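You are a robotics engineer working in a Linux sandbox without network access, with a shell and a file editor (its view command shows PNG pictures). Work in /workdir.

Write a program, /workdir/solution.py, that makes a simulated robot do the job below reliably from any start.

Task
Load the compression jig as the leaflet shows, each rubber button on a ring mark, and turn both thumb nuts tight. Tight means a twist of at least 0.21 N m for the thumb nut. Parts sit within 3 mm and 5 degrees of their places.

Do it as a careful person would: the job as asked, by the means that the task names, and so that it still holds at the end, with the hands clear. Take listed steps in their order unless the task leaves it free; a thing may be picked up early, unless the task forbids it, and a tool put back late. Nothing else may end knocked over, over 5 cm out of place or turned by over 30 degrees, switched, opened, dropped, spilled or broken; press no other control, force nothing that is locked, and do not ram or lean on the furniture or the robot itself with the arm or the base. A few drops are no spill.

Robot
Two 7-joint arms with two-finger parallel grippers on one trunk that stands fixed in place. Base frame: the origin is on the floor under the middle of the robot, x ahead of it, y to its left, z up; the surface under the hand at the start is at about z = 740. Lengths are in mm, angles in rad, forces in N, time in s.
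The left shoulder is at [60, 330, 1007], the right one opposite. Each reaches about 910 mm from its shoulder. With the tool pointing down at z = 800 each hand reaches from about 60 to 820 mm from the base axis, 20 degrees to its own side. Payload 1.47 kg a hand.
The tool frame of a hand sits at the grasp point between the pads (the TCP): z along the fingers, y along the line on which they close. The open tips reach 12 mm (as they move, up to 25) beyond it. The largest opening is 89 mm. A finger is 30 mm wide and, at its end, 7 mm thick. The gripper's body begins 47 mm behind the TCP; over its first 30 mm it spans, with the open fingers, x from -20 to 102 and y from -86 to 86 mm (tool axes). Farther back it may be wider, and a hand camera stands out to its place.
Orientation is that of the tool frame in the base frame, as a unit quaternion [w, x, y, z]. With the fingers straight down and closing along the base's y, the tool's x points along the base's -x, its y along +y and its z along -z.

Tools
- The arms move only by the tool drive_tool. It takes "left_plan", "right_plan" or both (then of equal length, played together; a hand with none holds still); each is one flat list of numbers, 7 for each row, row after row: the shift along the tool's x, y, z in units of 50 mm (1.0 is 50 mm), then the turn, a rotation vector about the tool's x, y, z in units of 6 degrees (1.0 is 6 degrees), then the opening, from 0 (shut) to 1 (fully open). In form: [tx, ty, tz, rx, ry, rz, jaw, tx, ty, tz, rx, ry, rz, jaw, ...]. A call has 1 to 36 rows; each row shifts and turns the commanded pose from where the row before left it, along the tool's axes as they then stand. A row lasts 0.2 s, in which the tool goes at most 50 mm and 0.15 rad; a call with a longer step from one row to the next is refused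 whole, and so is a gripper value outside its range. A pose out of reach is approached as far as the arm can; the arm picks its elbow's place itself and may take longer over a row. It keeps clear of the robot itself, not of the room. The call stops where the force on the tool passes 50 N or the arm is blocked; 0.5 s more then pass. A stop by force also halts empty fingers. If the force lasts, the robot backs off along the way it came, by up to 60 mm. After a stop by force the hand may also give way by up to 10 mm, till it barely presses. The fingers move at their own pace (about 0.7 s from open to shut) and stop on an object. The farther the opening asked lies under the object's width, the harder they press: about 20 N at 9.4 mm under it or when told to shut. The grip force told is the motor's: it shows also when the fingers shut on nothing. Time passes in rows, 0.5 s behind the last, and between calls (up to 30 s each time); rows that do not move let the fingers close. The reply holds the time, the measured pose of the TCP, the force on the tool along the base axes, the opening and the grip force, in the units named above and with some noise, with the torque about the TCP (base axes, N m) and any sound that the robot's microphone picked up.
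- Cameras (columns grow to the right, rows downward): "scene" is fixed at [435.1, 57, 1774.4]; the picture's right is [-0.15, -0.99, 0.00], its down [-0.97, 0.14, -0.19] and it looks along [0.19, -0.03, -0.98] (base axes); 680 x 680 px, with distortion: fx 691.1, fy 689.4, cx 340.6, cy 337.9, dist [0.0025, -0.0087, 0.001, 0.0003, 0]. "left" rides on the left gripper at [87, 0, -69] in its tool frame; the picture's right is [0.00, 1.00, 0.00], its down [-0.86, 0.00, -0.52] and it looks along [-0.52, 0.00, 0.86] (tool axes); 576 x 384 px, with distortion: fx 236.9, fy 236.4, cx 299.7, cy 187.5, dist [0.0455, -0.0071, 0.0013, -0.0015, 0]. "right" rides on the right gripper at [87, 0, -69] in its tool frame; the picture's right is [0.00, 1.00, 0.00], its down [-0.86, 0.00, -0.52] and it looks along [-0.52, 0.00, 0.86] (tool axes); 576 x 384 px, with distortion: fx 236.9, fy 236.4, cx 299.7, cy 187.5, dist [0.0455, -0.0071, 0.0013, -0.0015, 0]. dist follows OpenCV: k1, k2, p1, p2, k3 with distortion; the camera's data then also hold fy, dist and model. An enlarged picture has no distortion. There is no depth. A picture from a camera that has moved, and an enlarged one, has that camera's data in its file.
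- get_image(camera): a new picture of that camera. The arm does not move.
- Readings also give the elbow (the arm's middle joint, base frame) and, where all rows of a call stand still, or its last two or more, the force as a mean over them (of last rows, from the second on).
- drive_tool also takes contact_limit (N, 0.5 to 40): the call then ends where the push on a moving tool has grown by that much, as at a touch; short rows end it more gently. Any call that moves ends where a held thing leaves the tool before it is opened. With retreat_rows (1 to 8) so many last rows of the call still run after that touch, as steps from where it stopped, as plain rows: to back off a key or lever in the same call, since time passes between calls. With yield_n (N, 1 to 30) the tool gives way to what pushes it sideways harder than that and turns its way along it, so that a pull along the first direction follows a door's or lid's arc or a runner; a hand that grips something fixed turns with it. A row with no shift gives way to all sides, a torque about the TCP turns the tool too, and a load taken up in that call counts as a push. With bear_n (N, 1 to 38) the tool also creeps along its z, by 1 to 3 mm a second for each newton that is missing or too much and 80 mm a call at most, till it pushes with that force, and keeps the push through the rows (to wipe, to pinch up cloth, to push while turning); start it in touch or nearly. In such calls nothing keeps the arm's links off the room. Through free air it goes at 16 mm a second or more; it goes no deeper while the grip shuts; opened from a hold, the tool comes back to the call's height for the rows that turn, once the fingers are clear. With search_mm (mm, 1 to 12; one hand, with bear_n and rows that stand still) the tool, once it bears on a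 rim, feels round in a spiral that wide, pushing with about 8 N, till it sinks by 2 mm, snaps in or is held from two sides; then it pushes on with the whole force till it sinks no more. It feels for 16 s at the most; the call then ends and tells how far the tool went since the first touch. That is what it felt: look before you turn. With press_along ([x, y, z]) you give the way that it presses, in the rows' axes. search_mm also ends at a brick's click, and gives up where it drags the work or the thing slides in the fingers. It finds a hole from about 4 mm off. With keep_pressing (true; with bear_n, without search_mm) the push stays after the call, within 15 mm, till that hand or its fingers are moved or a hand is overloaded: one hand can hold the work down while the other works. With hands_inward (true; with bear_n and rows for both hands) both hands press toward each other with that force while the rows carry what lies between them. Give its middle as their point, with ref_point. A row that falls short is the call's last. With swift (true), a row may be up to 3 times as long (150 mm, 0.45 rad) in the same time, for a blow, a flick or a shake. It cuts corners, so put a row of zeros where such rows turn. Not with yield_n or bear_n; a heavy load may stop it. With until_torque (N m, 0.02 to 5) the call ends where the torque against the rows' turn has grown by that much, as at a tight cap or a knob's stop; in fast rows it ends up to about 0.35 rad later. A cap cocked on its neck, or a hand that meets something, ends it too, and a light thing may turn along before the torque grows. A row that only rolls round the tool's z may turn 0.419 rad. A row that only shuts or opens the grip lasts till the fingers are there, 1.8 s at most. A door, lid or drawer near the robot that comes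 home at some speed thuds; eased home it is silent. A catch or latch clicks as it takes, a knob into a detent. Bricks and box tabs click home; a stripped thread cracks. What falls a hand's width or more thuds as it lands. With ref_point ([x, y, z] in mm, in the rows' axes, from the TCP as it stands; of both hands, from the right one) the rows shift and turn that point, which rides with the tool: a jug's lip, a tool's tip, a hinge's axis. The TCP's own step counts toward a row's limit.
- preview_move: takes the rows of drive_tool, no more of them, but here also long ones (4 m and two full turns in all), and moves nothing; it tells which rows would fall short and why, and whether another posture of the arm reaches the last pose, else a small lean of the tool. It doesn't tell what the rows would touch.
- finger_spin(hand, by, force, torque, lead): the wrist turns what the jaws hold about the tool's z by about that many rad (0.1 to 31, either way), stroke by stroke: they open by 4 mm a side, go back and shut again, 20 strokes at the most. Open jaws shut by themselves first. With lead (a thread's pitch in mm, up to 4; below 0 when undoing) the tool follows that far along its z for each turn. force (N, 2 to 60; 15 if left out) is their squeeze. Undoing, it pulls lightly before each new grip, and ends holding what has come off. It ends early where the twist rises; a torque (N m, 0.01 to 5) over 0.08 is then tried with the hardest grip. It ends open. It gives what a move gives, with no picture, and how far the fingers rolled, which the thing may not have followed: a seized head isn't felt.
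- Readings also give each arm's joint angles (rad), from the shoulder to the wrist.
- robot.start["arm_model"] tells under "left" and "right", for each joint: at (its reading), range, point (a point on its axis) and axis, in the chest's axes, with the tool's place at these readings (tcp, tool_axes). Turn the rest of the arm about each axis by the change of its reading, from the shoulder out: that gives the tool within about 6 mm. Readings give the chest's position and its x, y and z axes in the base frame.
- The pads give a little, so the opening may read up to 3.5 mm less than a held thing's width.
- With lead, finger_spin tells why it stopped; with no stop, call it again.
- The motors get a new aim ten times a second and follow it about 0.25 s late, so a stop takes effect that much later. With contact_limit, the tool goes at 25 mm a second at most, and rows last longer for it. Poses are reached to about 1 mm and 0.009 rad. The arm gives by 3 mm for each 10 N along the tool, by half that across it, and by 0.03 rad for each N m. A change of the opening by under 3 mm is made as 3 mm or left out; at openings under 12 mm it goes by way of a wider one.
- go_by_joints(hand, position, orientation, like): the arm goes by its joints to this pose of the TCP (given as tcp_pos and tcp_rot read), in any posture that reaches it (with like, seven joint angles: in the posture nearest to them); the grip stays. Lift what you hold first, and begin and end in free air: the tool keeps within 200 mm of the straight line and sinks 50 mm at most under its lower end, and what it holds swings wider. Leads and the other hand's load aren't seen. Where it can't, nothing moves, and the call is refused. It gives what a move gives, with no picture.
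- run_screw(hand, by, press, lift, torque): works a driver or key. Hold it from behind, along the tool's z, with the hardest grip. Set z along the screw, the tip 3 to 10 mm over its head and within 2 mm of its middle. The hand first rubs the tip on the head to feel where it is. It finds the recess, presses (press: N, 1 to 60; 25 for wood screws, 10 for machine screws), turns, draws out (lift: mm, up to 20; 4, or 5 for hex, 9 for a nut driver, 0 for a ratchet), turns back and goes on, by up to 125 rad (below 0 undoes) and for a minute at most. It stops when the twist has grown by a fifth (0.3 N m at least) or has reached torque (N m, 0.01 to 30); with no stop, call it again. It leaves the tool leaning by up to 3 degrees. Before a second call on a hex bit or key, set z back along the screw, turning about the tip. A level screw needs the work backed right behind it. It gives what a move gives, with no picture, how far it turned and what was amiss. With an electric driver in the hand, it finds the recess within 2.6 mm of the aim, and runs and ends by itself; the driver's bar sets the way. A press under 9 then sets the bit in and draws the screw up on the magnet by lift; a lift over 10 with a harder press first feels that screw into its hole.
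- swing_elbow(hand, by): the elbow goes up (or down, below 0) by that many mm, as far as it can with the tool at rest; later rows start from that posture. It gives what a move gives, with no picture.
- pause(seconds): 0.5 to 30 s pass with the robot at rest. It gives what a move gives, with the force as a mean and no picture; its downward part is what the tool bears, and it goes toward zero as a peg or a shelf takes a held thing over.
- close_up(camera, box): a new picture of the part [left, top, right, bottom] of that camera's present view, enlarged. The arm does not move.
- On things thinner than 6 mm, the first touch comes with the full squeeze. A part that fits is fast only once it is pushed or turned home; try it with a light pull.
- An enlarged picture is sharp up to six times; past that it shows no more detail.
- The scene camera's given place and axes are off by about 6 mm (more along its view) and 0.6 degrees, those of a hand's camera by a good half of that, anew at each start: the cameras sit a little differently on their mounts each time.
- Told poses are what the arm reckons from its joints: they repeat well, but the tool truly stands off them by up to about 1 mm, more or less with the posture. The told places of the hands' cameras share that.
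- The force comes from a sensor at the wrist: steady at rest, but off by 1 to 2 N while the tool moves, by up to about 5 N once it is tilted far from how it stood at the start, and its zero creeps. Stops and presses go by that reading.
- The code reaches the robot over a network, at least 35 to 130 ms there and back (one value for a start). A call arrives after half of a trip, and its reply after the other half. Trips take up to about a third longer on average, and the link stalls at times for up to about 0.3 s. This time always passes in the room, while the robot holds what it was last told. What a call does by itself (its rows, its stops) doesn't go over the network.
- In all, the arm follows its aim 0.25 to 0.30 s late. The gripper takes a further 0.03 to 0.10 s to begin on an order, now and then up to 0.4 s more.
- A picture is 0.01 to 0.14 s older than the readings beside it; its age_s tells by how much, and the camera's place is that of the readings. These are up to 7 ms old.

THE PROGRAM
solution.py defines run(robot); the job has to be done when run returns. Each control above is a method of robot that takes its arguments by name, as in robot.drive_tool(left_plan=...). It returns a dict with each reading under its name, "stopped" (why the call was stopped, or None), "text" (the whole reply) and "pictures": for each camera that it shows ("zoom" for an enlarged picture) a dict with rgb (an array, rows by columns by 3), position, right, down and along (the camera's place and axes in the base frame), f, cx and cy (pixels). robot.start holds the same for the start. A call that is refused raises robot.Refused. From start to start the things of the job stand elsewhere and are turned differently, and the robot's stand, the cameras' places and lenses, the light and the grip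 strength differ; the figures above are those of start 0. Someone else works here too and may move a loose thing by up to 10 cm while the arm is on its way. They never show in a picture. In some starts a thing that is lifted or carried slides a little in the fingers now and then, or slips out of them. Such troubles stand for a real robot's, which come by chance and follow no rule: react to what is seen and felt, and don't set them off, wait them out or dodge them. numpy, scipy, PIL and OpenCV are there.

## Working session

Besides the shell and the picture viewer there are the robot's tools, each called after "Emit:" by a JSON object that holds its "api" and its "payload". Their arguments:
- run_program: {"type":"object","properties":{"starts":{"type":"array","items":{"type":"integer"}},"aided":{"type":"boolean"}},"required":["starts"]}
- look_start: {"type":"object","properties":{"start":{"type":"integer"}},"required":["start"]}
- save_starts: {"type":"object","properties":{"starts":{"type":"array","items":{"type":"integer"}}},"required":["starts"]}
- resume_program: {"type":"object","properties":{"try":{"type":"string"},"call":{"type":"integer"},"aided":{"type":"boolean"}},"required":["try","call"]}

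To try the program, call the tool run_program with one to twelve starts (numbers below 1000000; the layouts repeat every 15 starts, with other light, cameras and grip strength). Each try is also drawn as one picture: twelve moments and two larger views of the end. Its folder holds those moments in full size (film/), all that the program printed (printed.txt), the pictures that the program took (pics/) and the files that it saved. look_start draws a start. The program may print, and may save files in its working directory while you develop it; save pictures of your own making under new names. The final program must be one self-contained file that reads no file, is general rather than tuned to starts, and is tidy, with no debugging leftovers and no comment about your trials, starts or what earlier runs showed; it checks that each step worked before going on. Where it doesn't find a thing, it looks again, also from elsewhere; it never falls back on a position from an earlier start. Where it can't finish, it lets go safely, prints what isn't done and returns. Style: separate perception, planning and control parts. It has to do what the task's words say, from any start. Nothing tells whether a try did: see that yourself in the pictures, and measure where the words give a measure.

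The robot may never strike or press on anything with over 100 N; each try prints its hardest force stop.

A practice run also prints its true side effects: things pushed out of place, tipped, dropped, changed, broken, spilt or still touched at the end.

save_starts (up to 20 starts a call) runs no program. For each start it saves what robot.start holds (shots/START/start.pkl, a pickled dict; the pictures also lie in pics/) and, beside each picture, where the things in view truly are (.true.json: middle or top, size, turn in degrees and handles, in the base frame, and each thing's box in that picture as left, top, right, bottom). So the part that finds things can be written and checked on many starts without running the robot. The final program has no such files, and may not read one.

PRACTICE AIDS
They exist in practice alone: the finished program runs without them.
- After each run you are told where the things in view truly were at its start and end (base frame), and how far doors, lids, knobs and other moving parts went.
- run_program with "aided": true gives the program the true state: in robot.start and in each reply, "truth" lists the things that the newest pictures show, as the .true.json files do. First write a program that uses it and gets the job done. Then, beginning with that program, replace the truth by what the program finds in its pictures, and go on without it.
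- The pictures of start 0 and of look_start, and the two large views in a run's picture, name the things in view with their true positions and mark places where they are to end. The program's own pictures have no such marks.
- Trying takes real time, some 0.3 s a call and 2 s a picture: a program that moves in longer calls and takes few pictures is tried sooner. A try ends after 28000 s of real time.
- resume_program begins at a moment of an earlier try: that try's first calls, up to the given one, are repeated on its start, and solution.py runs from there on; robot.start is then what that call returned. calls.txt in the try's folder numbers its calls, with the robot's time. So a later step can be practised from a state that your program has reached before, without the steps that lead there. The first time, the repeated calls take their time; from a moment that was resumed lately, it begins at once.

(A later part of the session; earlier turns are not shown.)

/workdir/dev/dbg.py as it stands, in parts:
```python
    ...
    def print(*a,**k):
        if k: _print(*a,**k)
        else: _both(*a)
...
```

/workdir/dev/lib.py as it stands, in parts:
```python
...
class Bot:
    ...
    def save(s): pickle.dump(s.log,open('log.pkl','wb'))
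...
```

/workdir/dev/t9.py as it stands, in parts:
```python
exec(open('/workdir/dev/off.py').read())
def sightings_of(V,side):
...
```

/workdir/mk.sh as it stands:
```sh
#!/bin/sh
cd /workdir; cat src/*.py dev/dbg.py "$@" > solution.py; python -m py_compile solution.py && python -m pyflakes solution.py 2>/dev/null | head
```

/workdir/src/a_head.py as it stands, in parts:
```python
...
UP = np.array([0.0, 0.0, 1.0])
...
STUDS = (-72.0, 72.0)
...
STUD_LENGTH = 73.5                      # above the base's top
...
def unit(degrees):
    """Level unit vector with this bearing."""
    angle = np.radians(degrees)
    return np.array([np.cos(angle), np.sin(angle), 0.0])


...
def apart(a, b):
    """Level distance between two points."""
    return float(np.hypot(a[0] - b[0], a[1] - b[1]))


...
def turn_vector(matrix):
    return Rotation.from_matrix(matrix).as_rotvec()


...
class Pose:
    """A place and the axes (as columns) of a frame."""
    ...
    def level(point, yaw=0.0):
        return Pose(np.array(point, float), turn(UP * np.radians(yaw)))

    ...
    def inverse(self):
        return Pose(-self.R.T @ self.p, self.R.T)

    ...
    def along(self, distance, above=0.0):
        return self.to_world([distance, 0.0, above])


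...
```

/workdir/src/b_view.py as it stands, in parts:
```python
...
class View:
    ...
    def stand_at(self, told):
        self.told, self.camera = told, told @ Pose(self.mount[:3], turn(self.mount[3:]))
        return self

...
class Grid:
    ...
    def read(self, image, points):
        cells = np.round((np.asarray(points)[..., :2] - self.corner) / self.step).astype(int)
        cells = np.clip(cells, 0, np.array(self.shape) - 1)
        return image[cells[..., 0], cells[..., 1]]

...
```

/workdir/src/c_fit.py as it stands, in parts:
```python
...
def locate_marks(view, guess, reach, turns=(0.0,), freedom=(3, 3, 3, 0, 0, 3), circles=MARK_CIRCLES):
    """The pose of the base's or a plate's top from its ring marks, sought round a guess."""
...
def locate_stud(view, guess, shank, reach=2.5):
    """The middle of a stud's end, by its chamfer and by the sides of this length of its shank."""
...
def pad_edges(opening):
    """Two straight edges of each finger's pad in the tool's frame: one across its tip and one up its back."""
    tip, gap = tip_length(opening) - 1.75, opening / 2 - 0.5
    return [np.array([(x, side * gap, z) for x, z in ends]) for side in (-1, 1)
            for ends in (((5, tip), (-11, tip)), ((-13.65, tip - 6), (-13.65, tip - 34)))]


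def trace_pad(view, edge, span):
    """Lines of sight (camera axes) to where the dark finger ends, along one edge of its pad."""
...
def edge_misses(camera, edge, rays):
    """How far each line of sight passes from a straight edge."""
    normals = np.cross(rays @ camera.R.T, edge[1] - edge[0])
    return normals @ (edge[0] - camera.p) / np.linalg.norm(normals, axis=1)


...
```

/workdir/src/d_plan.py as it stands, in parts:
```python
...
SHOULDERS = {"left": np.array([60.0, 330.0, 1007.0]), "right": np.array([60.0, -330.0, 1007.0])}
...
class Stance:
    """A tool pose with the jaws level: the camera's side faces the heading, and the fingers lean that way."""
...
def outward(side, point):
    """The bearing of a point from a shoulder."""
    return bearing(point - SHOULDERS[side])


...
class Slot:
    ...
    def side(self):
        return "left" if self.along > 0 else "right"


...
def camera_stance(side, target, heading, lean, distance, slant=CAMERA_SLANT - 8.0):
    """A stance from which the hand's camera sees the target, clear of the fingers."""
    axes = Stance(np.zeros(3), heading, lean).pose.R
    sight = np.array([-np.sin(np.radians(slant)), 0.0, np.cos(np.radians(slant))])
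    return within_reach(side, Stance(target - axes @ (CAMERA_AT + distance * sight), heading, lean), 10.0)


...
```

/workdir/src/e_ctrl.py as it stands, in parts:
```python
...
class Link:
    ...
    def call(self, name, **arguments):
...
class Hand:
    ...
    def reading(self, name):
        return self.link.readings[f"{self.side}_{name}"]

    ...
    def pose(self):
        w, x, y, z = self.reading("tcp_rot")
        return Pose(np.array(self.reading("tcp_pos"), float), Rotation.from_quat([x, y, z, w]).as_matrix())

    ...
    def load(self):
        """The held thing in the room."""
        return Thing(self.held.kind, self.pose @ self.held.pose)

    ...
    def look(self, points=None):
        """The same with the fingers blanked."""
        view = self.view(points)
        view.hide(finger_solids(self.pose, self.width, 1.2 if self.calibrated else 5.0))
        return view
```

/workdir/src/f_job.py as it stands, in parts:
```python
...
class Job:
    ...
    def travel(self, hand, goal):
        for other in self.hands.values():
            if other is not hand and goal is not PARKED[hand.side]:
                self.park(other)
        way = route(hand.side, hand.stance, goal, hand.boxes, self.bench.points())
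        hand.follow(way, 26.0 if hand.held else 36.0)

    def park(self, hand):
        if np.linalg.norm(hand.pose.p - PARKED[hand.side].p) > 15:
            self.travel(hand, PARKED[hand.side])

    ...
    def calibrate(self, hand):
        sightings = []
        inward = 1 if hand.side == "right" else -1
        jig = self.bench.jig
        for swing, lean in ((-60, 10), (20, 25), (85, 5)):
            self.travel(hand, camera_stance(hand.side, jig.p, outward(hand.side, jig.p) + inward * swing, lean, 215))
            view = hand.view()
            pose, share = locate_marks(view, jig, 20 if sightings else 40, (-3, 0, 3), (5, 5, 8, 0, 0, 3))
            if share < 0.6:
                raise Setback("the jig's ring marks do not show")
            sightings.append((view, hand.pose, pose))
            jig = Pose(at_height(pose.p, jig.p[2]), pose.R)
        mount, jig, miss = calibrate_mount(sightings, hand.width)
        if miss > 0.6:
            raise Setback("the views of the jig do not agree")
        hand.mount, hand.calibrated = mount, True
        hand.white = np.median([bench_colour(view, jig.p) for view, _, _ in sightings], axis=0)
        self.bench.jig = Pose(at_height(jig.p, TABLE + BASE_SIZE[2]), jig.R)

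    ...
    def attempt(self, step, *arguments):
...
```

View /workdir/pics/a.png

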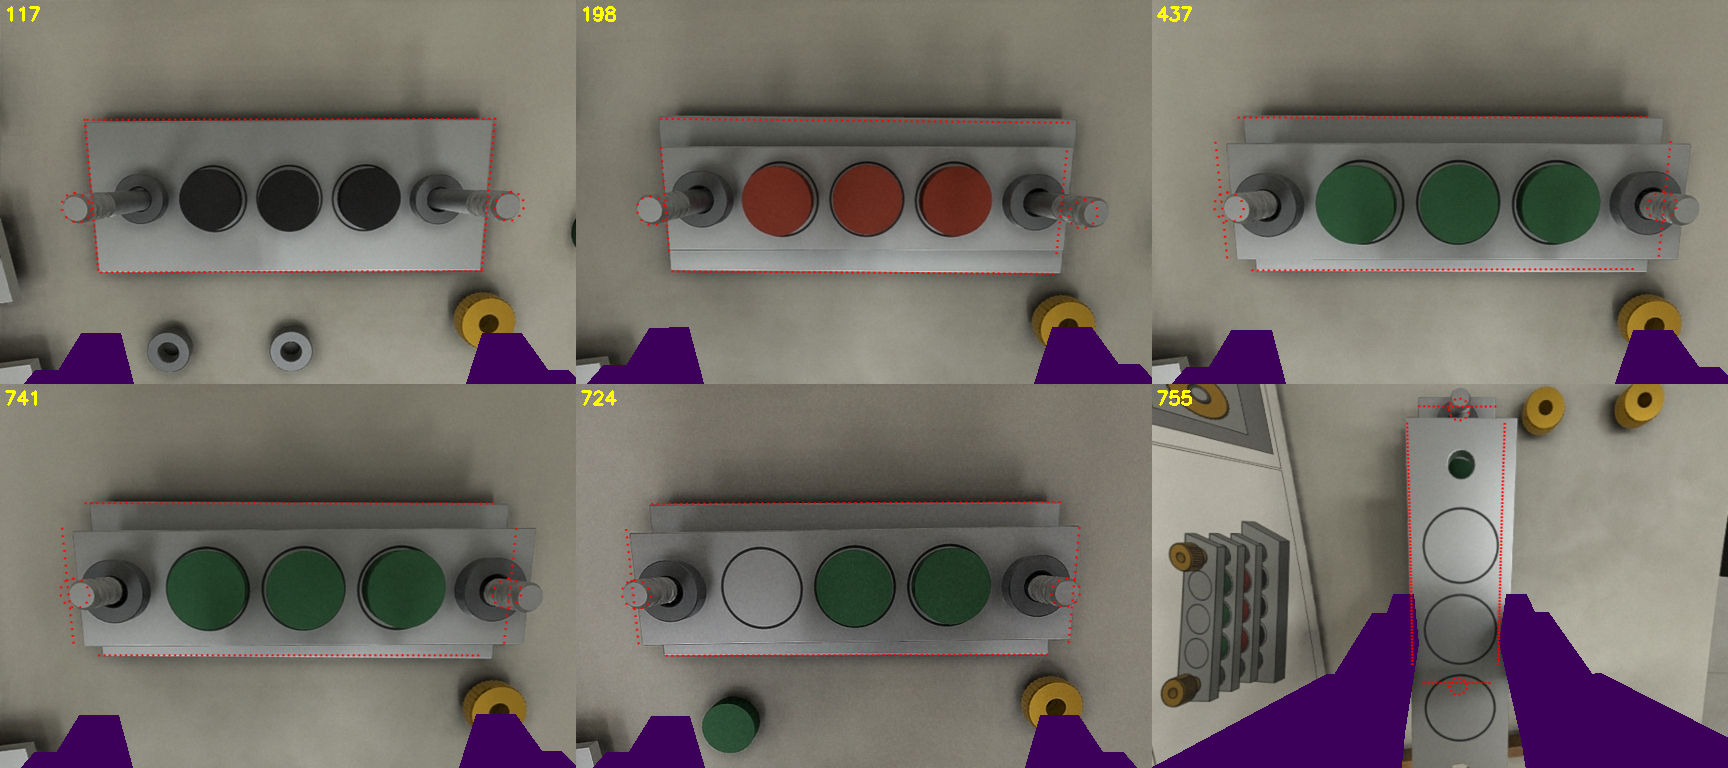

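```bash
cd /workdir; cat > dev/t10.py <<'E'
import re,glob,pickle,numpy as np,sys
for run in sorted(glob.glob('/workdir/runs/'+sys.argv[1])):
    L=open(run+'/log.txt').read().split('\n');T={n:t for n,_,t in pickle.load(open(run+'/truth.pkl','rb'))}
    out={'l':[],'r':[]}
    for i,l in enumerate(L):
        if 'locate_jig' in l:
            m=re.match(r'  #(\d+) look (\w)',L[i-1]);j=re.search(r'j4,7 (\S+) (\S+)',L[i-2])
            p=np.array(re.search(r'\[([^\]]*)\]',l)[1].split(),float)
            t=[x for x in T.get(int(m[1]),[]) if 'jig' in x['name']]
            if t and j: out[m[2]].append('%.2f:(%.1f,%.1f)'%(float(j[2]),*(p-t[0]['centre'])[:2]))
    print(run[-4:],'L',*out['l'][:7],'R',*out['r'][:1],*out['r'][1:][-2:])
E
python dev/t10.py '022_*'; sed -n 120,122p runs/022_start4024/calls.txt | cut -c1-300; python - <<'E'
import pickle,glob
s=pickle.load(open(sorted(glob.glob('/workdir/shots/*/start.pkl'))[0],'rb'))
print(s['arm_model']['left'])
E
```

```text
4005 L 0.65:(-1.1,-2.0) 0.93:(-0.6,-1.7) 0.12:(-1.1,-1.0) 0.33:(-1.0,-1.2) R 0.86:(-0.4,-0.7) 0.90:(-0.5,-0.6) 0.91:(-0.6,-0.4)
4011 L 0.75:(0.2,0.6) 0.13:(0.3,1.4) 0.20:(0.3,1.3) 0.00:(0.5,1.5) -0.04:(0.3,1.7) -0.05:(0.4,1.1) -0.04:(0.3,0.8) R 0.86:(-0.6,0.6) 0.17:(-0.6,0.1) 0.18:(-0.7,0.3)
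4021 L 0.75:(-0.5,0.0) 0.14:(-0.3,-0.2) 0.28:(-0.1,0.1) 0.07:(-0.0,0.5) 0.07:(-0.2,-0.3) R
4022 L 0.63:(-0.7,-1.2) R 0.41:(-0.4,0.1) 0.36:(-0.7,0.1) 0.34:(-0.3,0.0)
4023 L R
4024 L 0.74:(0.4,0.5) 0.74:(0.1,0.3) 0.16:(1.1,-0.6) 0.02:(0.9,-1.5) -0.02:(0.5,-2.1) -0.04:(0.6,-2.7) -0.04:(0.4,-2.4) R 0.59:(0.1,-0.6) 0.20:(0.3,-0.0) 0.20:(0.2,0.0)
4027 L 0.59:(1.0,-0.3) 0.89:(0.8,-0.6) 0.14:(0.8,-0.1) 0.04:(1.0,-0.1) 0.04:(1.0,-0.4) R
4028 L 0.67:(0.1,-0.1) 0.97:(-0.0,-0.1) 0.17:(0.5,-0.1) 0.33:(0.0,-0.1) R 0.98:(0.0,0.5)
4029 L 0.63:(0.4,-0.4) 0.44:(0.1,-0.8) 0.44:(-0.0,-0.6) 0.73:(-0.1,-1.1) 0.17:(-0.1,-0.8) R 0.56:(-0.8,1.0) 0.85:(-0.9,1.1) 0.87:(-1.0,5.6)
4031 L 0.67:(0.4,0.4) 0.95:(0.2,-0.1) 0.14:(0.5,0.5) 0.17:(0.6,0.4) 0.33:(0.3,0.5) 0.37:(0.4,0.4) 0.34:(0.3,0.2) R 0.07:(0.1,1.6) 0.01:(0.1,1.5) 0.03:(0.3,1.6)
4032 L 0.78:(0.4,-1.4) 0.11:(0.4,-1.5) 0.27:(0.7,-1.6) 0.25:(0.6,-1.6) 0.27:(0.9,-1.2) 0.11:(0.5,-1.5) 0.85:(0.7,-1.4) R 0.33:(0.5,-0.1)
4034 L 0.77:(-0.9,-0.4) R
120 239.2 s drive_tool
121 241.1 s drive_tool
122 242.8 s drive_tool
{'at': [0.6915, -0.25429, -0.24068, 2.01341, -0.06109, 1.37532, -2.67192], 'range': [[-3.05433, 3.05433], [-2.02458, 2.05949], [-3.05433, 3.05433], [-0.05236, 3.15905], [-3.05433, 3.05433], [-1.65806, 3.10669], [-3.05433, 3.05433]], 'point': [[60.0, 330.0, 0.0], [60.0, 330.0, 0.0], [3.2, 377.0, 283.6], [49.2, 355.2, 296.4], [364.3, 200.4, 305.9], [364.3, 200.4, 305.9], [432.1, 165.9, 209.0]], 'axis': [[0.0, 0.0, -1.0], [0.6377, 0.7703, 0.0], [0.1938, -0.1604, -0.9678], [0.4417, 0.8952, -0.06], [-0.8746, 0.4445, 0.1937], [0.4531, 0.8915, 0.0], [-0.0004, 0.0003, 1.0]], 'slides': [False, False, False, False, False, False, False], 'tcp': [432.1, 165.9, 59.2], 'tool_axes': [[-1.0, 0.0005, -0.0004], [0.0005, 1.0, -0.0003], [0.0004, -0.0003, -1.0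]]}
```

```bash
cd /workdir; python - <<'E'
exec(open('dev/off.py').read())
V=load('022_start4024',hide=False)
for n,v in V.items():
    if v.side=='left' and v.focal[0]<240 and n>20:
        w=v.width
        f=copy(v);f.mount=v.mount;f.stand_at(v.tool.inverse()@v.told)
        r=[np.median(edge_misses(f.camera,e,trace_pad(f,e,4))) for e in pad_edges(w)[::2]]
        print('%d:%.0f'%(n,w),np.round(r,1),end=' ')
T={n:t for n,_,t in pickle.load(open('runs/022_start4024/truth.pkl','rb'))}
import re
print()
for l in open('runs/022_start4024/log.txt'):
    m=re.match(r'  #(\d+) drive l t\d+ n1 \[([^\]]*)\].* w ([\d.]+) ([\d.]+) j4,7 (\S+) (\S+)',l)
    if m and float(m[4])>10:
        p=np.array(m[2].split(),float)
        c=min(T[int(m[1])],key=lambda x:np.linalg.norm(np.array(x['centre'])-p+[0,0,20]))
        print(m[1],c['name'][-6:],p.round(),(np.array(c['centre'])-p).round(1),m[5],m[6],end=' | ')
E
```

```text
119:56 [-0.1  0.4] 125:46 [-1.3  1.8] 147:34 [-0.3  0.8] 200:56 [-0.   0.5] 206:46 [-1.2  2.1] 220:56 [-0.2  0.5] 235:56 [-0.2  0.5] 241:46 [-1.1  2.1] 247:46 [-1.3  2.1] 270:34 [-0.4  0.7] 399:56 [-0.2  0.4] 405:46 [-1.9  2.8] 419:56 [-0.4  0.5] 425:46 [-1.5  2.7] 439:38 [-0.3  0.8] 513:39 [-0.4  0.6] 527:38 [-0.3  0.7] 537:39 [-0.2  0.7] 551:39 [-0.5  0.6] 561:39 [-0.3  0.6] 601:56 [-0.1  0.7] 607:46 [-1.2  2.3] 613:46 [-1.2  2.2] 619:46 [-1.3  2.2] 649:39 [-0.3  0.7] 701:39 [-0.5  0.5] 715:39 [-0.3  0.9] 729:39 [-0.4  0.7] 743:56 [-0.1  0.5] 749:46 [-1.4  2.5] 755:46 [-1.4  2.5] 761:46 [-1.2  2.7] 
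68 r ring [753.  60. 818.] [  5.9  -3.  -57.5] 1.306 -0.178 | 122  plate [677. 241. 774.] [  1.6  -7.6 -15.6] 1.628 -1.286 | 150 r ring [636.  67. 768.] [-43.7  -3.2 -23.3] 1.55 0.438 | 203  plate [759. 252. 778.] [-158.6  -28.5  -19.7] 1.037 -1.834 | 223  plate [759. 251. 778.] [-158.8  -28.1  -19.8] 1.023 -1.88 | 238  plate [756. 250. 778.] [-156.3  -26.7  -20. ] 1.018 -1.897 | 273 r ring [538.  10. 770.] [  1.3   2.5 -25. ] 1.772 -0.665 | 402  plate [600. 230. 776.] [ -0.5  -6.7 -17.9] 1.895 -2.194 | 422  plate [601. 232. 777.] [  0.   -6.6 -18.8] 1.899 -2.175 | 442 button [719.  37. 828.] [  1.    0.9 -25.9] 1.014 -1.47 | 516 button [574. -14. 772.] [  3.3   2.9 -25.7] 1.717 -0.634 | 530 button [717.  34. 828.] [  0.8   0.6 -24.5] 0.923 -1.426 | 540 button [568.  69. 771.] [  1.6   3.3 -25.4] 1.923 -0.826 | 554 button [719.  33. 828.] [  0.3   0.9 -25.2] 0.885 -1.606 | 564 button [568.  69. 772.] [  1.5   2.7 -25.5] 1.927 -0.848 | 604  plate [600. 231. 778.] [ -1.2  -5.3 -20.1] 1.892 -2.176 | 652 button [719.  35. 828.] [  0.7   0.8 -25.7] 0.895 -1.62 | 704 button [574. -46. 772.] [  2.6   2.3 -25.7] 1.628 -0.766 | 718 button [718.  31. 828.] [  0.2   0.6 -25. ] 0.899 -1.614 | 732 button [638.  65. 772.] [  1.5   3.7 -25.9] 1.642 -0.618 | 746  plate [600. 233. 777.] [ -0.5  -7.4 -18.6] 1.904 -2.215 | 
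```

```bash
cd /workdir; cat > dev/t11.py <<'E'
exec(open('/workdir/dev/off.py').read())
V=load('022_start4024')
for n,v in V.items():
    if v.args and v.args[0][0]=='locate_jig':
        jig=Pose.level((719.2,-1,756),89.9)
        if n<70: continue
        out=[]
        for s in STUDS:
            g=jig.along(s,STUD_LENGTH);e,q=locate_stud(v,g,10,9);out+=[(e-g)[:2].round(1)]
        print(n,v.side[0],*out,v.tool.p,np.degrees(turn_vector(Stance(v.tool.p,0,20).pose.R.T@v.tool.R)).round(1))
E
python dev/t11.py | sed 's/  */ /g'; ls runs/022_start4024/film | head -20; cat runs/022_start4024/pics/741_zoom.json 2>/dev/null | cut -c1-400; ls runs/022_start4024/pics | tail -4
```

```text
77 l [0.4 0.9] [0. 0.2] [672.8 -0.5 881.9] [ 0.4 -0.1 -0.2]
117 l [0.1 0.8] [-0.4 -0.1] [672.3 -2.1 881.5] [-0.1 0.1 0.3]
198 l [ 0.5 -3.9] [0.3 0.1] [676.2 -0.4 882.1] [ 0.1 0. -0.3]
213 r [ 0.2 -0. ] [ 0.3 -0.2] [673.5 -0.7 881. ] [ 0. -0.2 -0.2]
218 l [-0.1 -5.7] [ 0.2 -0.8] [674.8 -0.1 881.2] [0.2 0.2 0. ]
228 r [-0.3 0.1] [-0.2 -0.1] [673.5 -1.9 879.7] [ 0. 0. -0.1]
233 l [-0.5 -6.3] [-0.1 -1.3] [673.8 -0. 880.6] [0.3 0.1 0.1]
323 l [-0.9 -6.5] [-0.3 -1.2] [671.6 -1.5 879.3] [0.1 0.3 0.2]
349 l [-1. -6.6] [-0.4 -1.6] [671.9 -4.9 880.1] [-0.1 0. 0.3]
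397 l [-0.8 -6.6] [-0.2 -1.3] [672.6 -4.1 880.7] [-0.3 -0.2 0.2]
412 r [-0. -0.4] [ 0.1 -0.2] [673.4 -3.2 881.1] [-0.2 -0.1 0.2]
417 l [-1.3 -7.6] [-0.5 -2.7] [673.5 -0.9 880.7] [-0. 0. 0.2]
432 r [-0.3 0.1] [-0.3 0.3] [673.2 -5.9 880.4] [-0.2 -0.1 0.1]
437 l [-1.5 -8.1] [-0.5 -2.9] [673.3 -1. 881.6] [-0.3 -0.1 0.2]
483 r [1.9 7.3] [ 0.2 -0.6] [674. -12.1 880.5] [-0.2 -0.1 1.1]
525 l [-1.4 -7.8] [-0.5 -3. ] [673.8 -1.1 881.4] [ 0.1 -0.5 0.2]
549 l [-1.5 -7.4] [-0.5 -2.6] [673.5 -5.9 881.8] [ 0.2 -0.2 0. ]
573 l [-1.2 -7.4] [-0.4 -2.5] [674. -4.4 880.7] [0.1 0.1 0.2]
599 l [-1.3 -7.3] [-0.4 -2.5] [673.4 -4.2 880.1] [-0. -0.3 0.2]
630 r [-0.1 -0.2] [ 0. -0.2] [673.5 5.8 881.5] [ 0.2 -0.1 0.2]
635 l [-1.7 -7.5] [-0.8 -2.8] [673.3 -0.9 879.7] [-0.2 -0.1 0.3]
671 r [ 0.1 -0. ] [ 0. -0.] [679.2 -10.8 878.7] [-0.4 0. 0.2]
713 l [-1.5 -7.6] [-0.6 -2.6] [673.1 -1.5 881.1] [-0. 0. 0.]
724 r [-0. 0.] [-0. 0.] [673.2 -5.4 881.4] [-0. -0.1 0.2]
741 l [-1.4 -7.5] [-0.5 -2.7] [673.9 -1.6 881.6] [ 0.1 -0.3 0.1]
00_0s.png
01_48s.png
02_101s.png
03_148s.png
04_237s.png
05_327s.png
06_512s.png
07_704s.png
08_872s.png
09_1023s.png
10_1262s.png
11_1442s.png
{"position": [736.7, 10.4, 949.5], "right": [0.9391, -0.3436, 0.0025], "down": [-0.3167, -0.8626, 0.3945], "along": [-0.1335, -0.3713, -0.9189], "f": 313.8, "cx": 315.3, "cy": 243.3, "age_s": 0.029}
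816_left.json
816_left.png
822_left.json
822_left.png
```

```bash
cd /workdir; sed -i 's/if miss > 0.6:/if miss > 1.5:/' src/f_job.py; cat > dev/x1.py <<'E'
def _work(self):
    print('start',self.link.readings['left_joint angles'],self.link.readings['right_joint angles'])
    self.attempt(self.find_jig)
    for side in ('left','right'):
        hand=self.hands[side];jig=self.bench.jig
        print('parked',hand.reading('joint angles'),hand.reading('elbow'))
        self.travel(hand, camera_stance(side, jig.p-[40,0,0], jig.yaw - 90, 20, 220))
        def m(t):
            view=hand.look()
            pose,q=locate_marks(view,jig,12,(0,),(5,5,8,0,0,3))
            print(side,t,np.array(hand.reading('joint angles')),hand.reading('elbow'),'err',(pose.p-jig.p).round(1))
        m('nat')
        for by in (-60,-60,-60,-60,-60,100,100,100,60):
            try:
                r=self.link.call('swing_elbow',hand=side,by=by);m(by)
            except Setback as e: print(e)
        self.park(hand)
Job.work=_work
E
./mk.sh dev/x1.py
```

```text
(no output)
```

Emit:
{"api": "run_program", "payload": {"starts": [4024,4029], "aided": true}}

```text
start 4024: the program ran to its end; ended at 87 s after 62 calls; force stops 0; side effects: none; picture: runs/023_start4024/film.png
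truly, at the start (base frame, mm): jig base middle [758.0, -15.0, 785.0], turned -90.0 degrees; rubber button middle [592.0, -194.0, 746.0], turned -93.0 degrees; rubber button middle [665.0, -241.0, 746.0], turned -90.0 degrees; rubber button middle [794.0, -347.0, 746.0], turned -121.0 degrees; spacer ring middle [674.0, 47.0, 745.0], turned -84.0 degrees; spacer ring middle [592.0, 64.0, 745.0], turned -87.0 degrees; steel plate middle [600.0, 223.0, 758.0], turned -82.0 degrees; rubber button middle [641.0, -188.0, 746.0], turned -103.0 degrees; rubber button middle [563.0, -269.0, 746.0], turned -125.0 degrees; rubber button middle [769.0, -184.0, 746.0], turned -80.0 degrees; spacer ring middle [540.0, 13.0, 745.0], turned -80.0 degrees; spacer ring middle [635.0, -1.0, 745.0], turned -88.0 degrees; steel plate middle [679.0, 233.0, 758.0], turned -82.0 degrees; rubber button middle [717.0, -368.0, 746.0], turned -109.0 degrees; rubber button middle [700.0, -170.0, 746.0], turned -97.0 degrees; rubber button middle [769.0, -257.0, 746.0], turned -108.0 degrees
truly, at the end (base frame, mm): jig base middle [758.0, -15.0, 785.0], turned -90.0 degrees; rubber button middle [592.0, -194.0, 746.0], turned -93.0 degrees; rubber button middle [665.0, -241.0, 746.0], turned -90.0 degrees; rubber button middle [794.0, -347.0, 746.0], turned -121.0 degrees; spacer ring middle [674.0, 47.0, 745.0], turned -84.0 degrees; spacer ring middle [592.0, 64.0, 745.0], turned -87.0 degrees; steel plate middle [600.0, 223.0, 758.0], turned -82.0 degrees; rubber button middle [641.0, -188.0, 746.0], turned -103.0 degrees; rubber button middle [563.0, -269.0, 746.0], turned -125.0 degrees; rubber button middle [769.0, -184.0, 746.0], turned -80.0 degrees; spacer ring middle [540.0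, 13.0, 745.0], turned -80.0 degrees; spacer ring middle [635.0, -1.0, 745.0], turned -88.0 degrees; steel plate middle [679.0, 233.0, 758.0], turned -82.0 degrees; rubber button middle [717.0, -368.0, 746.0], turned -109.0 degrees; rubber button middle [700.0, -170.0, 746.0], turned -97.0 degrees; rubber button middle [769.0, -257.0, 746.0], turned -108.0 degrees
#0 start [0.894, -0.302, -0.23, 1.99, -0.065, 1.449, -2.457] [1.407, -0.525, -0.866, 2.208, -0.407, 1.314, -2.419]
#20 parked [-0.557, -0.627, 0.19, 2.691, 0.122, 1.066, -1.508] [-45.0, 253.0, 1275.0]
#22 left nat [ 0.26  0.73  0.41  1.4  -0.62  0.84  0.91] [277.1, 249.9, 1193.9] err [-0.1  1.  -2.1]
#24 left -60 [-0.13  1.04  1.16  1.34 -1.26  1.18  1.13] [328.0, 315.9, 1136.0] err [-1.3  0.3 -3.8]
#26 left -60 [-0.19  1.3   1.51  1.34 -1.61  1.43  1.16] [347.9, 332.8, 1081.0] err [-2.3 -0.6 -4.7]
#28 left -60 [-0.17  1.55  1.81  1.35 -1.92  1.66  1.12] [357.1, 331.0, 1025.0] err [-3.1 -2.3 -4.5]
#30 left -60 [-0.08  1.8   2.13  1.38 -2.27  1.88  1.02] [354.1, 308.1, 967.0] err [-3.3 -3.1 -4.5]
#32 left -60 [ 0.12  2.02  2.49  1.41 -2.67  2.05  0.83] [336.9, 266.1, 918.2] err [-3.3 -4.1 -3.7]
#34 left 100 [-0.16  1.59  1.85  1.35 -1.98  1.7   1.12] [358.2, 328.1, 1015.9] err [-3.1 -2.3 -5.2]
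#36 left 100 [-0.17  1.16  1.32  1.34 -1.43  1.29  1.16] [338.1, 326.9, 1113.0] err [-1.8 -0.1 -4.6]
#38 left 100 [ 0.4   0.69  0.21  1.42 -0.45  0.79  0.83] [263.8, 231.1, 1200.1] err [ 0.   1.2 -1.8]
#40 left 60 [ 0.4   0.69  0.21  1.42 -0.45  0.79  0.83] [263.8, 231.1, 1200.1] err [-0.   0.8 -1.8]
#41 parked [-0.068, -0.634, -0.267, 2.693, -0.183, 1.063, -1.248] [-73.0, -335.0, 1272.9]
#43 right nat [ 0.54  0.62 -0.03  1.53 -0.23  0.7   0.67] [243.9, -222.0, 1214.9] err [ 0.2  0.1 -0.2]
#45 right -60 [-0.2   0.95  1.09  1.45 -1.18  1.08  1.1 ] [317.0, -335.0, 1157.8] err [ 0.2  0.7 -0.5]
#47 right -60 [-0.3   1.22  1.44  1.44 -1.52  1.34  1.15] [341.0, -361.1, 1100.8] err [ 0.4  0.2 -0.1]
#49 right -60 [-0.29  1.47  1.72  1.44 -1.8   1.58  1.14] [352.7, -365.1, 1042.9] err [0.4 0.2 0. ]
#51 right -60 [-0.23  1.72  1.99  1.47 -2.1   1.8   1.06] [356.0, -350.2, 983.1] err [0.5 0.2 0. ]
#53 right -60 [-0.07  1.97  2.32  1.5  -2.48  2.01  0.9 ] [346.2, -309.8, 926.0] err [0.5 0.  0.1]
#55 right 100 [-0.27  1.57  1.82  1.45 -1.92  1.67  1.11] [356.0, -360.0, 1019.2] err [ 0.4  0.5 -0.4]
#57 right 100 [-0.28  1.15  1.36  1.44 -1.44  1.27  1.15] [336.1, -356.2, 1115.8] err [ 0.5  0.3 -0.5]
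#59 right 100 [ 0.44  0.62  0.09  1.52 -0.33  0.71  0.72] [251.9, -235.2, 1214.0] err [ 0.5 -0.2 -0.2]
#61 right 60 [ 0.43  0.62  0.1   1.52 -0.34  0.71  0.73] [251.0, -235.9, 1215.2] err [ 0.2 -0.  -0.4]
real 66 s, cpu 7 s

start 4029: the program ran to its end; ended at 88 s after 62 calls; force stops 0; side effects: none; picture: runs/023_start4029/film.png
truly, at the start (base frame, mm): jig base middle [758.0, -15.0, 785.0], turned -90.0 degrees; rubber button middle [571.0, -190.0, 746.0], turned -86.0 degrees; rubber button middle [674.0, -238.0, 746.0], turned -97.0 degrees; rubber button middle [782.0, -329.0, 746.0], turned -109.0 degrees; spacer ring middle [680.0, -42.0, 745.0], turned -102.0 degrees; spacer ring middle [678.0, 24.0, 745.0], turned -90.0 degrees; steel plate middle [559.0, 199.0, 758.0], turned -87.0 degrees; rubber button middle [616.0, -254.0, 746.0], turned -97.0 degrees; rubber button middle [683.0, -300.0, 746.0], turned -57.0 degrees; rubber button middle [740.0, -177.0, 746.0], turned -66.0 degrees; spacer ring middle [536.0, 2.0, 745.0], turned -118.0 degrees; spacer ring middle [599.0, 62.0, 745.0], turned -66.0 degrees; steel plate middle [639.0, 204.0, 758.0], turned -87.0 degrees; rubber button middle [699.0, -359.0, 746.0], turned -111.0 degrees; rubber button middle [665.0, -189.0, 746.0], turned -105.0 degrees; rubber button middle [792.0, -178.0, 746.0], turned -107.0 degrees
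truly, at the end (base frame, mm): jig base middle [758.0, -15.0, 785.0], turned -90.0 degrees; rubber button middle [571.0, -190.0, 746.0], turned -86.0 degrees; rubber button middle [674.0, -238.0, 746.0], turned -97.0 degrees; rubber button middle [782.0, -329.0, 746.0], turned -109.0 degrees; spacer ring middle [680.0, -42.0, 745.0], turned -102.0 degrees; spacer ring middle [678.0, 24.0, 745.0], turned -90.0 degrees; steel plate middle [559.0, 199.0, 758.0], turned -87.0 degrees; rubber button middle [616.0, -254.0, 746.0], turned -97.0 degrees; rubber button middle [683.0, -300.0, 746.0], turned -57.0 degrees; rubber button middle [740.0, -177.0, 746.0], turned -66.0 degrees; spacer ring middle [536.0, 2.0, 745.0], turned -118.0 degrees; spacer ring middle [599.0, 62.0, 745.0], turned -66.0 degrees; steel plate middle [639.0, 204.0, 758.0], turned -87.0 degrees; rubber button middle [699.0, -359.0, 746.0], turned -111.0 degrees; rubber button middle [665.0, -189.0, 746.0], turned -105.0 degrees; rubber button middle [792.0, -178.0, 746.0], turned -107.0 degrees
#0 start [1.065, -0.4, -0.386, 2.059, -0.148, 1.457, -2.419] [1.906, -0.625, -1.504, 1.791, -0.632, 1.429, -2.628]
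#20 parked [-0.417, -0.606, 0.056, 2.695, 0.038, 1.047, -1.442] [-52.0, 277.1, 1278.0]
#22 left nat [ 0.36  0.7   0.27  1.42 -0.5   0.8   0.86] [267.9, 238.0, 1199.1] err [ 0.6 -1.9  0.1]
#24 left -60 [-0.13  1.03  1.15  1.36 -1.26  1.17  1.14] [327.0, 316.8, 1138.0] err [ 0.8 -1.1  0.4]
#26 left -60 [-0.2   1.29  1.49  1.35 -1.59  1.42  1.17] [347.0, 334.1, 1084.9] err [ 0.9 -1.4  0.3]
#28 left -60 [-0.18  1.54  1.79  1.36 -1.91  1.65  1.13] [357.0, 332.9, 1027.9] err [ 0.9 -1.4  0.5]
#30 left -60 [-0.08  1.8   2.12  1.39 -2.27  1.89  1.02] [354.1, 310.1, 967.0] err [ 1.  -1.2  0.5]
#32 left -60 [ 0.15  2.05  2.55  1.42 -2.75  2.08  0.8 ] [333.0, 257.9, 911.9] err [ 1.1 -1.   0.5]
#34 left 100 [-0.16  1.62  1.9   1.36 -2.02  1.74  1.11] [358.0, 328.1, 1007.9] err [ 0.9 -1.8  0.8]
#36 left 100 [-0.18  1.17  1.35  1.35 -1.45  1.31  1.17] [339.0, 328.9, 1110.0] err [ 0.9 -2.   0.8]
#38 left 100 [ 0.26  0.72  0.41  1.41 -0.62  0.84  0.91] [275.9, 251.1, 1195.8] err [ 0.6 -2.5  0.3]
#40 left 60 [ 0.41  0.69  0.19  1.42 -0.43  0.79  0.82] [262.9, 230.0, 1201.1] err [ 0.7 -1.8  0.2]
#41 parked [0.082, -0.667, -0.398, 2.688, -0.274, 1.096, -1.157] [-80.9, -361.9, 1267.1]
#43 right nat [ 0.65  0.63 -0.17  1.53 -0.11  0.69  0.59] [235.9, -208.0, 1214.0] err [-0.4  0.4  0.9]
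#45 right -60 [ 1.25  0.94 -1.05  1.48  0.82  0.87  0.08] [183.0, -105.0, 1157.9] err [-0.9 -0.4 -0.6]
#47 right -60 [ 1.35  1.25 -1.43  1.44  1.25  1.13 -0.06] [171.1, -67.0, 1093.0] err [-0.3 -0.7 -0.5]
#49 right -60 [ 1.36  1.49 -1.69  1.43  1.54  1.36 -0.09] [173.0, -56.1, 1037.1] err [-0.2 -1.4 -0.6]
#51 right -60 [ 1.29  1.74 -1.98  1.44  1.83  1.6  -0.07] [187.9, -63.2, 978.0] err [ 0.3 -1.8 -0.3]
#53 right -60 [ 1.13  1.98 -2.33  1.47  2.17  1.84  0.03] [215.0, -90.1, 923.0] err [ 0.7 -1.9  0.8]
#55 right 100 [ 1.34  1.54 -1.75  1.43  1.6   1.41 -0.09] [175.9, -55.9, 1025.0] err [ 0.3 -1.9 -0.4]
#57 right 100 [ 1.33  1.13 -1.29  1.45  1.1   1.02 -0.02] [173.9, -79.1, 1120.0] err [-0.4 -0.8 -0.3]
#59 right 100 [ 0.89  0.68 -0.48  1.52  0.19  0.7   0.42] [218.0, -174.0, 1205.1] err [-0.4 -0.2  0.7]
#61 right 60 [ 0.72  0.64 -0.26  1.53 -0.03  0.69  0.55] [231.2, -199.1, 1211.9] err [-0.2  0.5  1.3]
real 67 s, cpu 7 s
```

```bash
cd /workdir; grep -c . runs/022_start4028/calls.txt; sed -n 286,292p runs/022_start4028/calls.txt; cat > solution.py <<'E'
import numpy as np
def run(robot):
    def show(t,r):
        print(t,r['left_tcp_pos'],r['left_force'],r['left_gripper_width'],r['time'],{k:v for k,v in r.items() if k not in('text','pictures','truth','arm_model','time') and v is not None and not k.startswith(('left_','right_','chest')) and 'joints allow' not in k})
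        print('   ',[(x['name'],x['centre'],x['tilt']) for x in r.get('truth',[]) if 'jig' in x['name']])
    def go(x,y,z,n=2,**k):
        r=robot.drive_tool(left_plan=[x/50/n,y/50/n,z/50/n,0,0,0,0]*n,**k);return r
    show('start',robot.start)
    for dx,dy in ((0,0),(0,0),(2.5,0),(0,-3),(-2,2)):
        go(dx,dy,0)
        show('touch %s %s'%(dx,dy),go(0,0,11,11,contact_limit=3))
        r=robot.drive_tool(left_plan=[0,0,0,0,0,0,0]*2,bear_n=5,search_mm=4);show('search',r)
        z=r['left_tcp_pos'][2]
        show('up',go(0,0,z-865,4))
E
```

```text
396
286 548.8 s drive_tool
287 548.9 s close_up
288 550.9 s drive_tool
289 553.6 s drive_tool
290 554.8 s drive_tool
291 556.1 s drive_tool
292 556.2 s close_up
```

Emit:
{"api": "resume_program", "payload": {"try": "022_start4028", "call": 288, "aided": true}}

```text
start 4028: the program ran to its end; ended at 604 s after 20 calls; force stops 0; side effects: cs nut is still touched; picture: runs/024_start4028/film.png
truly, at the start (base frame, mm): jig base middle [758.0, -15.0, 785.0], turned -90.0 degrees; rubber button middle [575.0, -173.0, 746.0], turned -92.0 degrees; rubber button middle [705.0, -248.0, 746.0], turned -91.0 degrees; rubber button middle [741.0, -340.0, 746.0], turned -63.0 degrees; spacer ring middle [688.0, 24.0, 745.0], turned -97.0 degrees; spacer ring middle [646.0, 73.0, 745.0], turned -85.0 degrees; steel plate middle [623.0, 195.0, 758.0], turned -78.0 degrees; rubber button middle [596.0, -239.0, 746.0], turned -96.0 degrees; rubber button middle [681.0, -300.0, 746.0], turned -108.0 degrees; rubber button middle [738.0, -186.0, 746.0], turned -87.0 degrees; spacer ring middle [540.0, 77.0, 745.0], turned -119.0 degrees; spacer ring middle [593.0, 13.0, 745.0], turned -127.0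 degrees; steel plate middle [701.0, 211.0, 758.0], turned -78.0 degrees; rubber button middle [596.0, -314.0, 746.0], turned -92.0 degrees; rubber button middle [805.0, -237.0, 746.0], turned -82.0 degrees; rubber button middle [755.0, -252.0, 746.0], turned -100.0 degrees
truly, at the end (base frame, mm): jig base middle [720.0, -1.0, 785.0], turned -90.0 degrees; rubber button middle [721.0, -40.0, 762.0], turned -132.0 degrees; rubber button middle [720.0, 38.0, 762.0], turned -20.0 degrees; rubber button middle [720.0, 0.0, 762.0], turned 7.0 degrees; spacer ring middle [720.0, 71.0, 761.0], turned -106.0 degrees; spacer ring middle [721.0, 71.0, 781.0], turned -63.0 degrees; steel plate middle [720.0, -2.0, 793.0], turned -90.0 degrees; rubber button middle [721.0, 37.0, 782.0], turned -26.0 degrees; rubber button middle [720.0, -2.0, 782.0], turned -38.0 degrees; rubber button middle [720.0, -40.0, 782.0], turned -27.0 degrees; spacer ring middle [720.0, 72.0, 801.0], turned -109.0 degrees; spacer ring middle [720.0, -72.0, 801.0], turned -135.0 degrees; steel plate middle [720.0, -2.0, 772.0], turned -90.0 degrees; rubber button middle [720.0, 36.0, 803.0], turned -12.0 degrees; rubber button middle [720.0, -39.0, 803.0], turned -22.0 degrees; rubber button middle [720.0, -2.0, 803.0], turned -40.0 degrees
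arch [720.7, 70.8, 854.8] [-0.1, -0.6, 0.0] 28.8 579.0 {'stopped': 'stopped in row 2 (left hand): it sank and bears again, or is held from two sides; the commanded pose is now the measured one', 'the left tool went since the first touch': [-1.9, 0.8, -3.6], 'stopped in row 2 (left hand)': 'it sank and bears again, or is held from two sides; the commanded pose is now the measured one'}
    [('jig base', [720.0, -1.0, 785.0], 0)]
up [721.1, 71.0, 864.9] [-0.1, -0.2, -1.3] 28.8 580.4 {}
    [('jig base', [720.0, -1.0, 785.0], 0)]
touch 0 -3 [721.8, 73.5, 858.2] [-0.1, -0.1, -0.2] 28.8 584.0 {'stopped': "stopped in row 10 (left hand): the force on the tool changed by as much as was asked; the commanded pose now lies on the row's line, as far along as the tool got", 'stopped in row 10 (left hand)': "the force on the tool changed by as much as was asked; the commanded pose now lies on the row's line, as far along as the tool got"}
    [('jig base', [720.0, -1.0, 785.0], 0)]
search [720.3, 70.8, 854.6] [-1.0, 0.6, 0.4] 28.8 590.5 {'stopped': 'stopped in row 2 (left hand): it sank and bears again, or is held from two sides; the commanded pose is now the measured one', 'the left tool went since the first touch': [-1.2, -2.9, -3.7], 'stopped in row 2 (left hand)': 'it sank and bears again, or is held from two sides; the commanded pose is now the measured one'}
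    [('jig base', [720.0, -1.0, 785.0], 0)]
up [720.5, 70.7, 864.6] [0.1, -0.1, -1.2] 28.8 592.0 {}
    [('jig base', [720.0, -1.0, 785.0], 0)]
touch -2 2 [718.3, 69.4, 858.0] [-0.1, 0.1, -0.1] 28.8 595.7 {'stopped': "stopped in row 11 (left hand): the force on the tool changed by as much as was asked; the commanded pose now lies on the row's line, as far along as the tool got", 'stopped in row 11 (left hand)': "the force on the tool changed by as much as was asked; the commanded pose now lies on the row's line, as far along as the tool got"}
    [('jig base', [720.0, -1.0, 785.0], 0)]
search [720.3, 70.8, 854.3] [-0.2, -0.5, 0.3] 28.5 602.2 {'stopped': 'stopped in row 2 (left hand): it sank and bears again, or is held from two sides; the commanded pose is now the measured one', 'the left tool went since the first touch': [2.1, 1.2, -3.5], 'stopped in row 2 (left hand)': 'it sank and bears again, or is held from two sides; the commanded pose is now the measured one'}
    [('jig base', [720.0, -1.0, 785.0], 0)]
up [720.2, 70.9, 864.9] [-0.1, -0.2, -1.2] 28.5 603.6 {}
    [('jig base', [720.0, -1.0, 785.0], 0)]
```

```bash
cd /workdir; grep -v "jig base" runs/024_start4028/printed.txt | sed -E "s/, 'stopped in row [0-9]+ \(left hand\)':.*//; s/; the commanded.{20,70}(one|got)//" | cut -c1-260 | head -9
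```

```text
start [722.1, 70.4, 865.0] [0.0, 0.0, -1.1] 29.2 550.9 {}
touch 0 0 [721.8, 70.1, 859.0] [0.0, -0.2, -0.1] 29.2 554.5 {'stopped': "stopped in row 10 (left hand): the force on the tool changed by as much as was asked"
search [720.7, 70.8, 855.0] [0.6, 0.2, -0.3] 28.8 559.9 {'stopped': 'stopped in row 2 (left hand): it sank and bears again, or is held from two sides', 'the left tool went since the first touch': [-1.1, 0.7, -4.1]
up [721.4, 70.6, 864.8] [-0.1, -0.2, -1.0] 28.8 561.3 {}
touch 0 0 [720.6, 70.9, 854.7] [-1.0, 0.0, -0.4] 28.8 565.0 {'stopped': "stopped in row 11 (left hand): the force on the tool changed by as much as was asked"
search [720.4, 70.9, 854.6] [0.9, -0.6, -0.1] 28.8 568.8 {'stopped': 'stopped in row 2 (left hand): it sank and bears again, or is held from two sides', 'the left tool went since the first touch': [-0.1, 0.0, -0.1]
up [720.1, 70.9, 866.0] [0.0, -0.2, -1.1] 28.8 570.2 {}
touch 2.5 0 [722.7, 70.0, 858.4] [0.0, 0.0, -0.3] 28.8 573.9 {'stopped': "stopped in row 10 (left hand): the force on the tool changed by as much as was asked"
search [720.7, 70.8, 854.8] [-0.1, -0.6, 0.0] 28.8 579.0 {'stopped': 'stopped in row 2 (left hand): it sank and bears again, or is held from two sides', 'the left tool went since the first touch': [-1.9, 0.8, -3.6]
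```

```bash
cd /workdir; python - <<'E'
import json,glob,numpy as np
P={}
for f in glob.glob('runs/*/pics/000_scene.json')+glob.glob('shots/*/pics/*scene.json'):
    j=json.load(open(f));k=f.split('/')[1].split('start')[-1];P[int(k)]=(np.round(j['position']).astype(int).tolist(),round(j['f']))
print(len(P))
for k in sorted(P,key=lambda k:P[k][0][0]): print(k,P[k][0],end='; ')
from PIL import Image
fs=sorted(glob.glob('runs/022_start4022/pics/*zoom.png'))[:2]
ims=[Image.open(f).resize((600,600)) for f in fs]
o=Image.new('RGB',(1200,600));[o.paste(i,(600*k,0)) for k,i in enumerate(ims)];o.save('pics/a.png')
E
```

```text
59
4028 [98, -215, 2203]; 4022 [113, 883, 1604]; 4018 [252, -71, 1732]; 2015 [257, -256, 1858]; 4034 [266, -341, 1845]; 2019 [273, 139, 2082]; 3000 [289, -185, 1883]; 3006 [291, -54, 1868]; 1012 [302, -270, 1902]; 4009 [304, 72, 1756]; 2016 [317, 83, 2126]; 4011 [331, -61, 1771]; 7 [333, -203, 1878]; 3004 [340, 49, 1775]; 3003 [363, 137, 1756]; 1002 [375, -90, 1894]; 14 [382, -81, 1784]; 11 [391, -108, 1713]; 4024 [392, -229, 1761]; 1007 [392, 233, 1743]; 13 [393, -278, 1742]; 4005 [396, 159, 1752]; 4021 [396, -52, 1781]; 1011 [396, 33, 1788]; 4 [397, -61, 1791]; 1006 [397, -544, 1600]; 3002 [398, 164, 1762]; 6 [398, -521, 1624]; 12 [398, -252, 1740]; 4015 [402, -277, 1741]; 1008 [404, 126, 1768]; 4023 [405, 284, 1727]; 1004 [405, 48, 1788]; 1009 [407, 225, 1752]; 4027 [408, -31, 1794]; 1003 [409, -126, 1776]; 10 [409, -74, 1914]; 5 [410, 100, 1740]; 1001 [412, 20, 1721]; 4006 [416, 30, 1785]; 3001 [417, -133, 1779]; 4029 [419, 27, 1769]; 1014 [426, -170, 1763]; 2 [430, -15, 1789]; 3 [431, 262, 1740]; 2018 [434, 4, 1746]; 0 [435, 57, 1774]; 9 [435, -144, 1768]; 3005 [446, -222, 1726]; 4032 [447, -57, 1784]; 1005 [447, -93, 1774]; 1 [448, 222, 1758]; 1000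 [458, -263, 1756]; 2017 [462, 242, 1764]; 3007 [463, 172, 1783]; 8 [487, 208, 1732]; 1010 [490, -255, 1724]; 4031 [495, -612, 1511]; 1013 [527, 294, 1729]; 
```

View /workdir/pics/a.png

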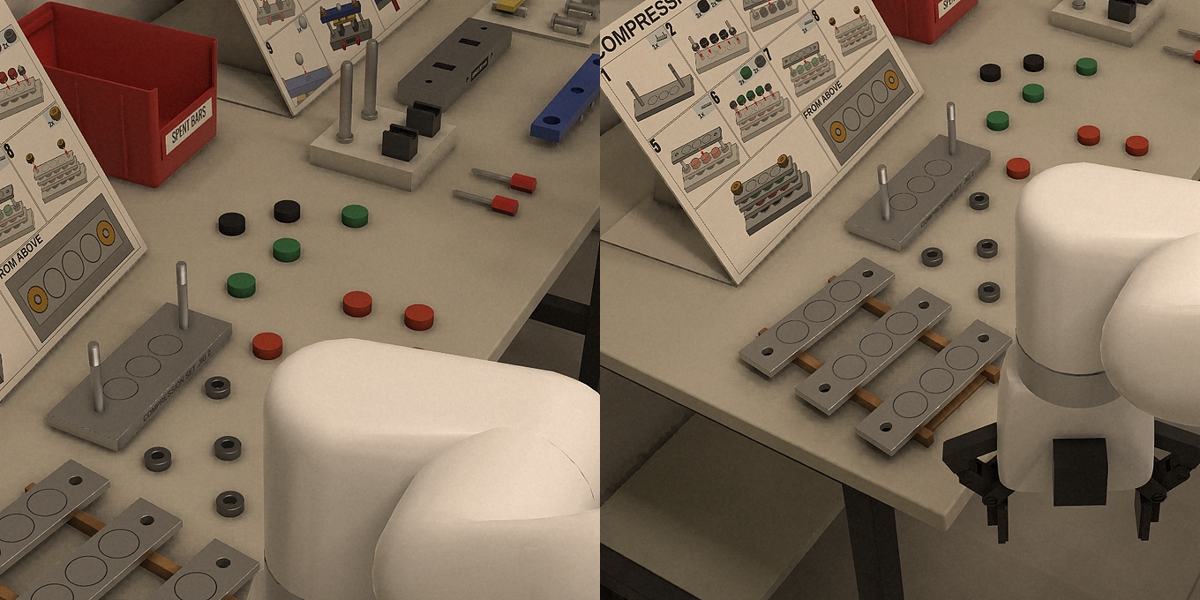

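```bash
cd /workdir; python - <<'E'
exec(open('dev/off.py').read())
G=np.array([(x,y,750.) for x in np.arange(480,880,20) for y in np.arange(-420,340,20)])
def cover(cam,side,p):
    p=np.array(p,float);S=SHOULDERS[side]
    top=p+UP*265;d=unit(outward(side,p));elbow=S+UP*280+d*(apart(p,S)-400)*0.9
    pts=np.concatenate([np.linspace(p+UP*40,top,6),np.linspace(top,elbow,8)])
    r=(G-cam);r/=np.linalg.norm(r,axis=1)[:,None]
    dist=np.linalg.norm(np.cross(r[:,None],(pts-cam)[None]),axis=-1)
    return int((dist.min(1)<70).sum())
for cam in [(113,883,1604),(397,-544,1600),(495,-612,1511),(98,-215,2203),(266,-341,1845),(405,284,1727),(200,600,1650),(50,700,1700),(600,800,1500),(100,300,1800)]:
    cam=np.array(cam,float);side='left' if cam[1]>0 else 'right';s=np.sign(cam[1])
    print(cam,[ (x,y,cover(cam,side,(x,s*y,900))) for x,y in ((330,430),(330,330),(290,160),(220,110),(280,520),(220,560),(150,600))])
E
```

```text
[ 113.  883. 1604.] [(330, 430, 241), (330, 330, 241), (290, 160, 34), (220, 110, 0), (280, 520, 91), (220, 560, 0), (150, 600, 0)]
[ 397. -544. 1600.] [(330, 430, 0), (330, 330, 0), (290, 160, 0), (220, 110, 0), (280, 520, 0), (220, 560, 0), (150, 600, 0)]
[ 495. -612. 1511.] [(330, 430, 0), (330, 330, 0), (290, 160, 0), (220, 110, 0), (280, 520, 0), (220, 560, 0), (150, 600, 0)]
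[  98. -215. 2203.] [(330, 430, 0), (330, 330, 16), (290, 160, 0), (220, 110, 0), (280, 520, 0), (220, 560, 0), (150, 600, 0)]
[ 266. -341. 1845.] [(330, 430, 0), (330, 330, 3), (290, 160, 0), (220, 110, 0), (280, 520, 0), (220, 560, 0), (150, 600, 0)]
[ 405.  284. 1727.] [(330, 430, 0), (330, 330, 0), (290, 160, 0), (220, 110, 0), (280, 520, 0), (220, 560, 0), (150, 600, 0)]
[ 200.  600. 1650.] [(330, 430, 44), (330, 330, 64), (290, 160, 14), (220, 110, 0), (280, 520, 0), (220, 560, 0), (150, 600, 0)]
[  50.  700. 1700.] [(330, 430, 151), (330, 330, 172), (290, 160, 107), (220, 110, 4), (280, 520, 30), (220, 560, 0), (150, 600, 0)]
[ 600.  800. 1500.] [(330, 430, 0), (330, 330, 0), (290, 160, 0), (220, 110, 0), (280, 520, 0), (220, 560, 0), (150, 600, 0)]
[ 100.  300. 1800.] [(330, 430, 0), (330, 330, 27), (290, 160, 27), (220, 110, 0), (280, 520, 0), (220, 560, 0), (150, 600, 0)]
```

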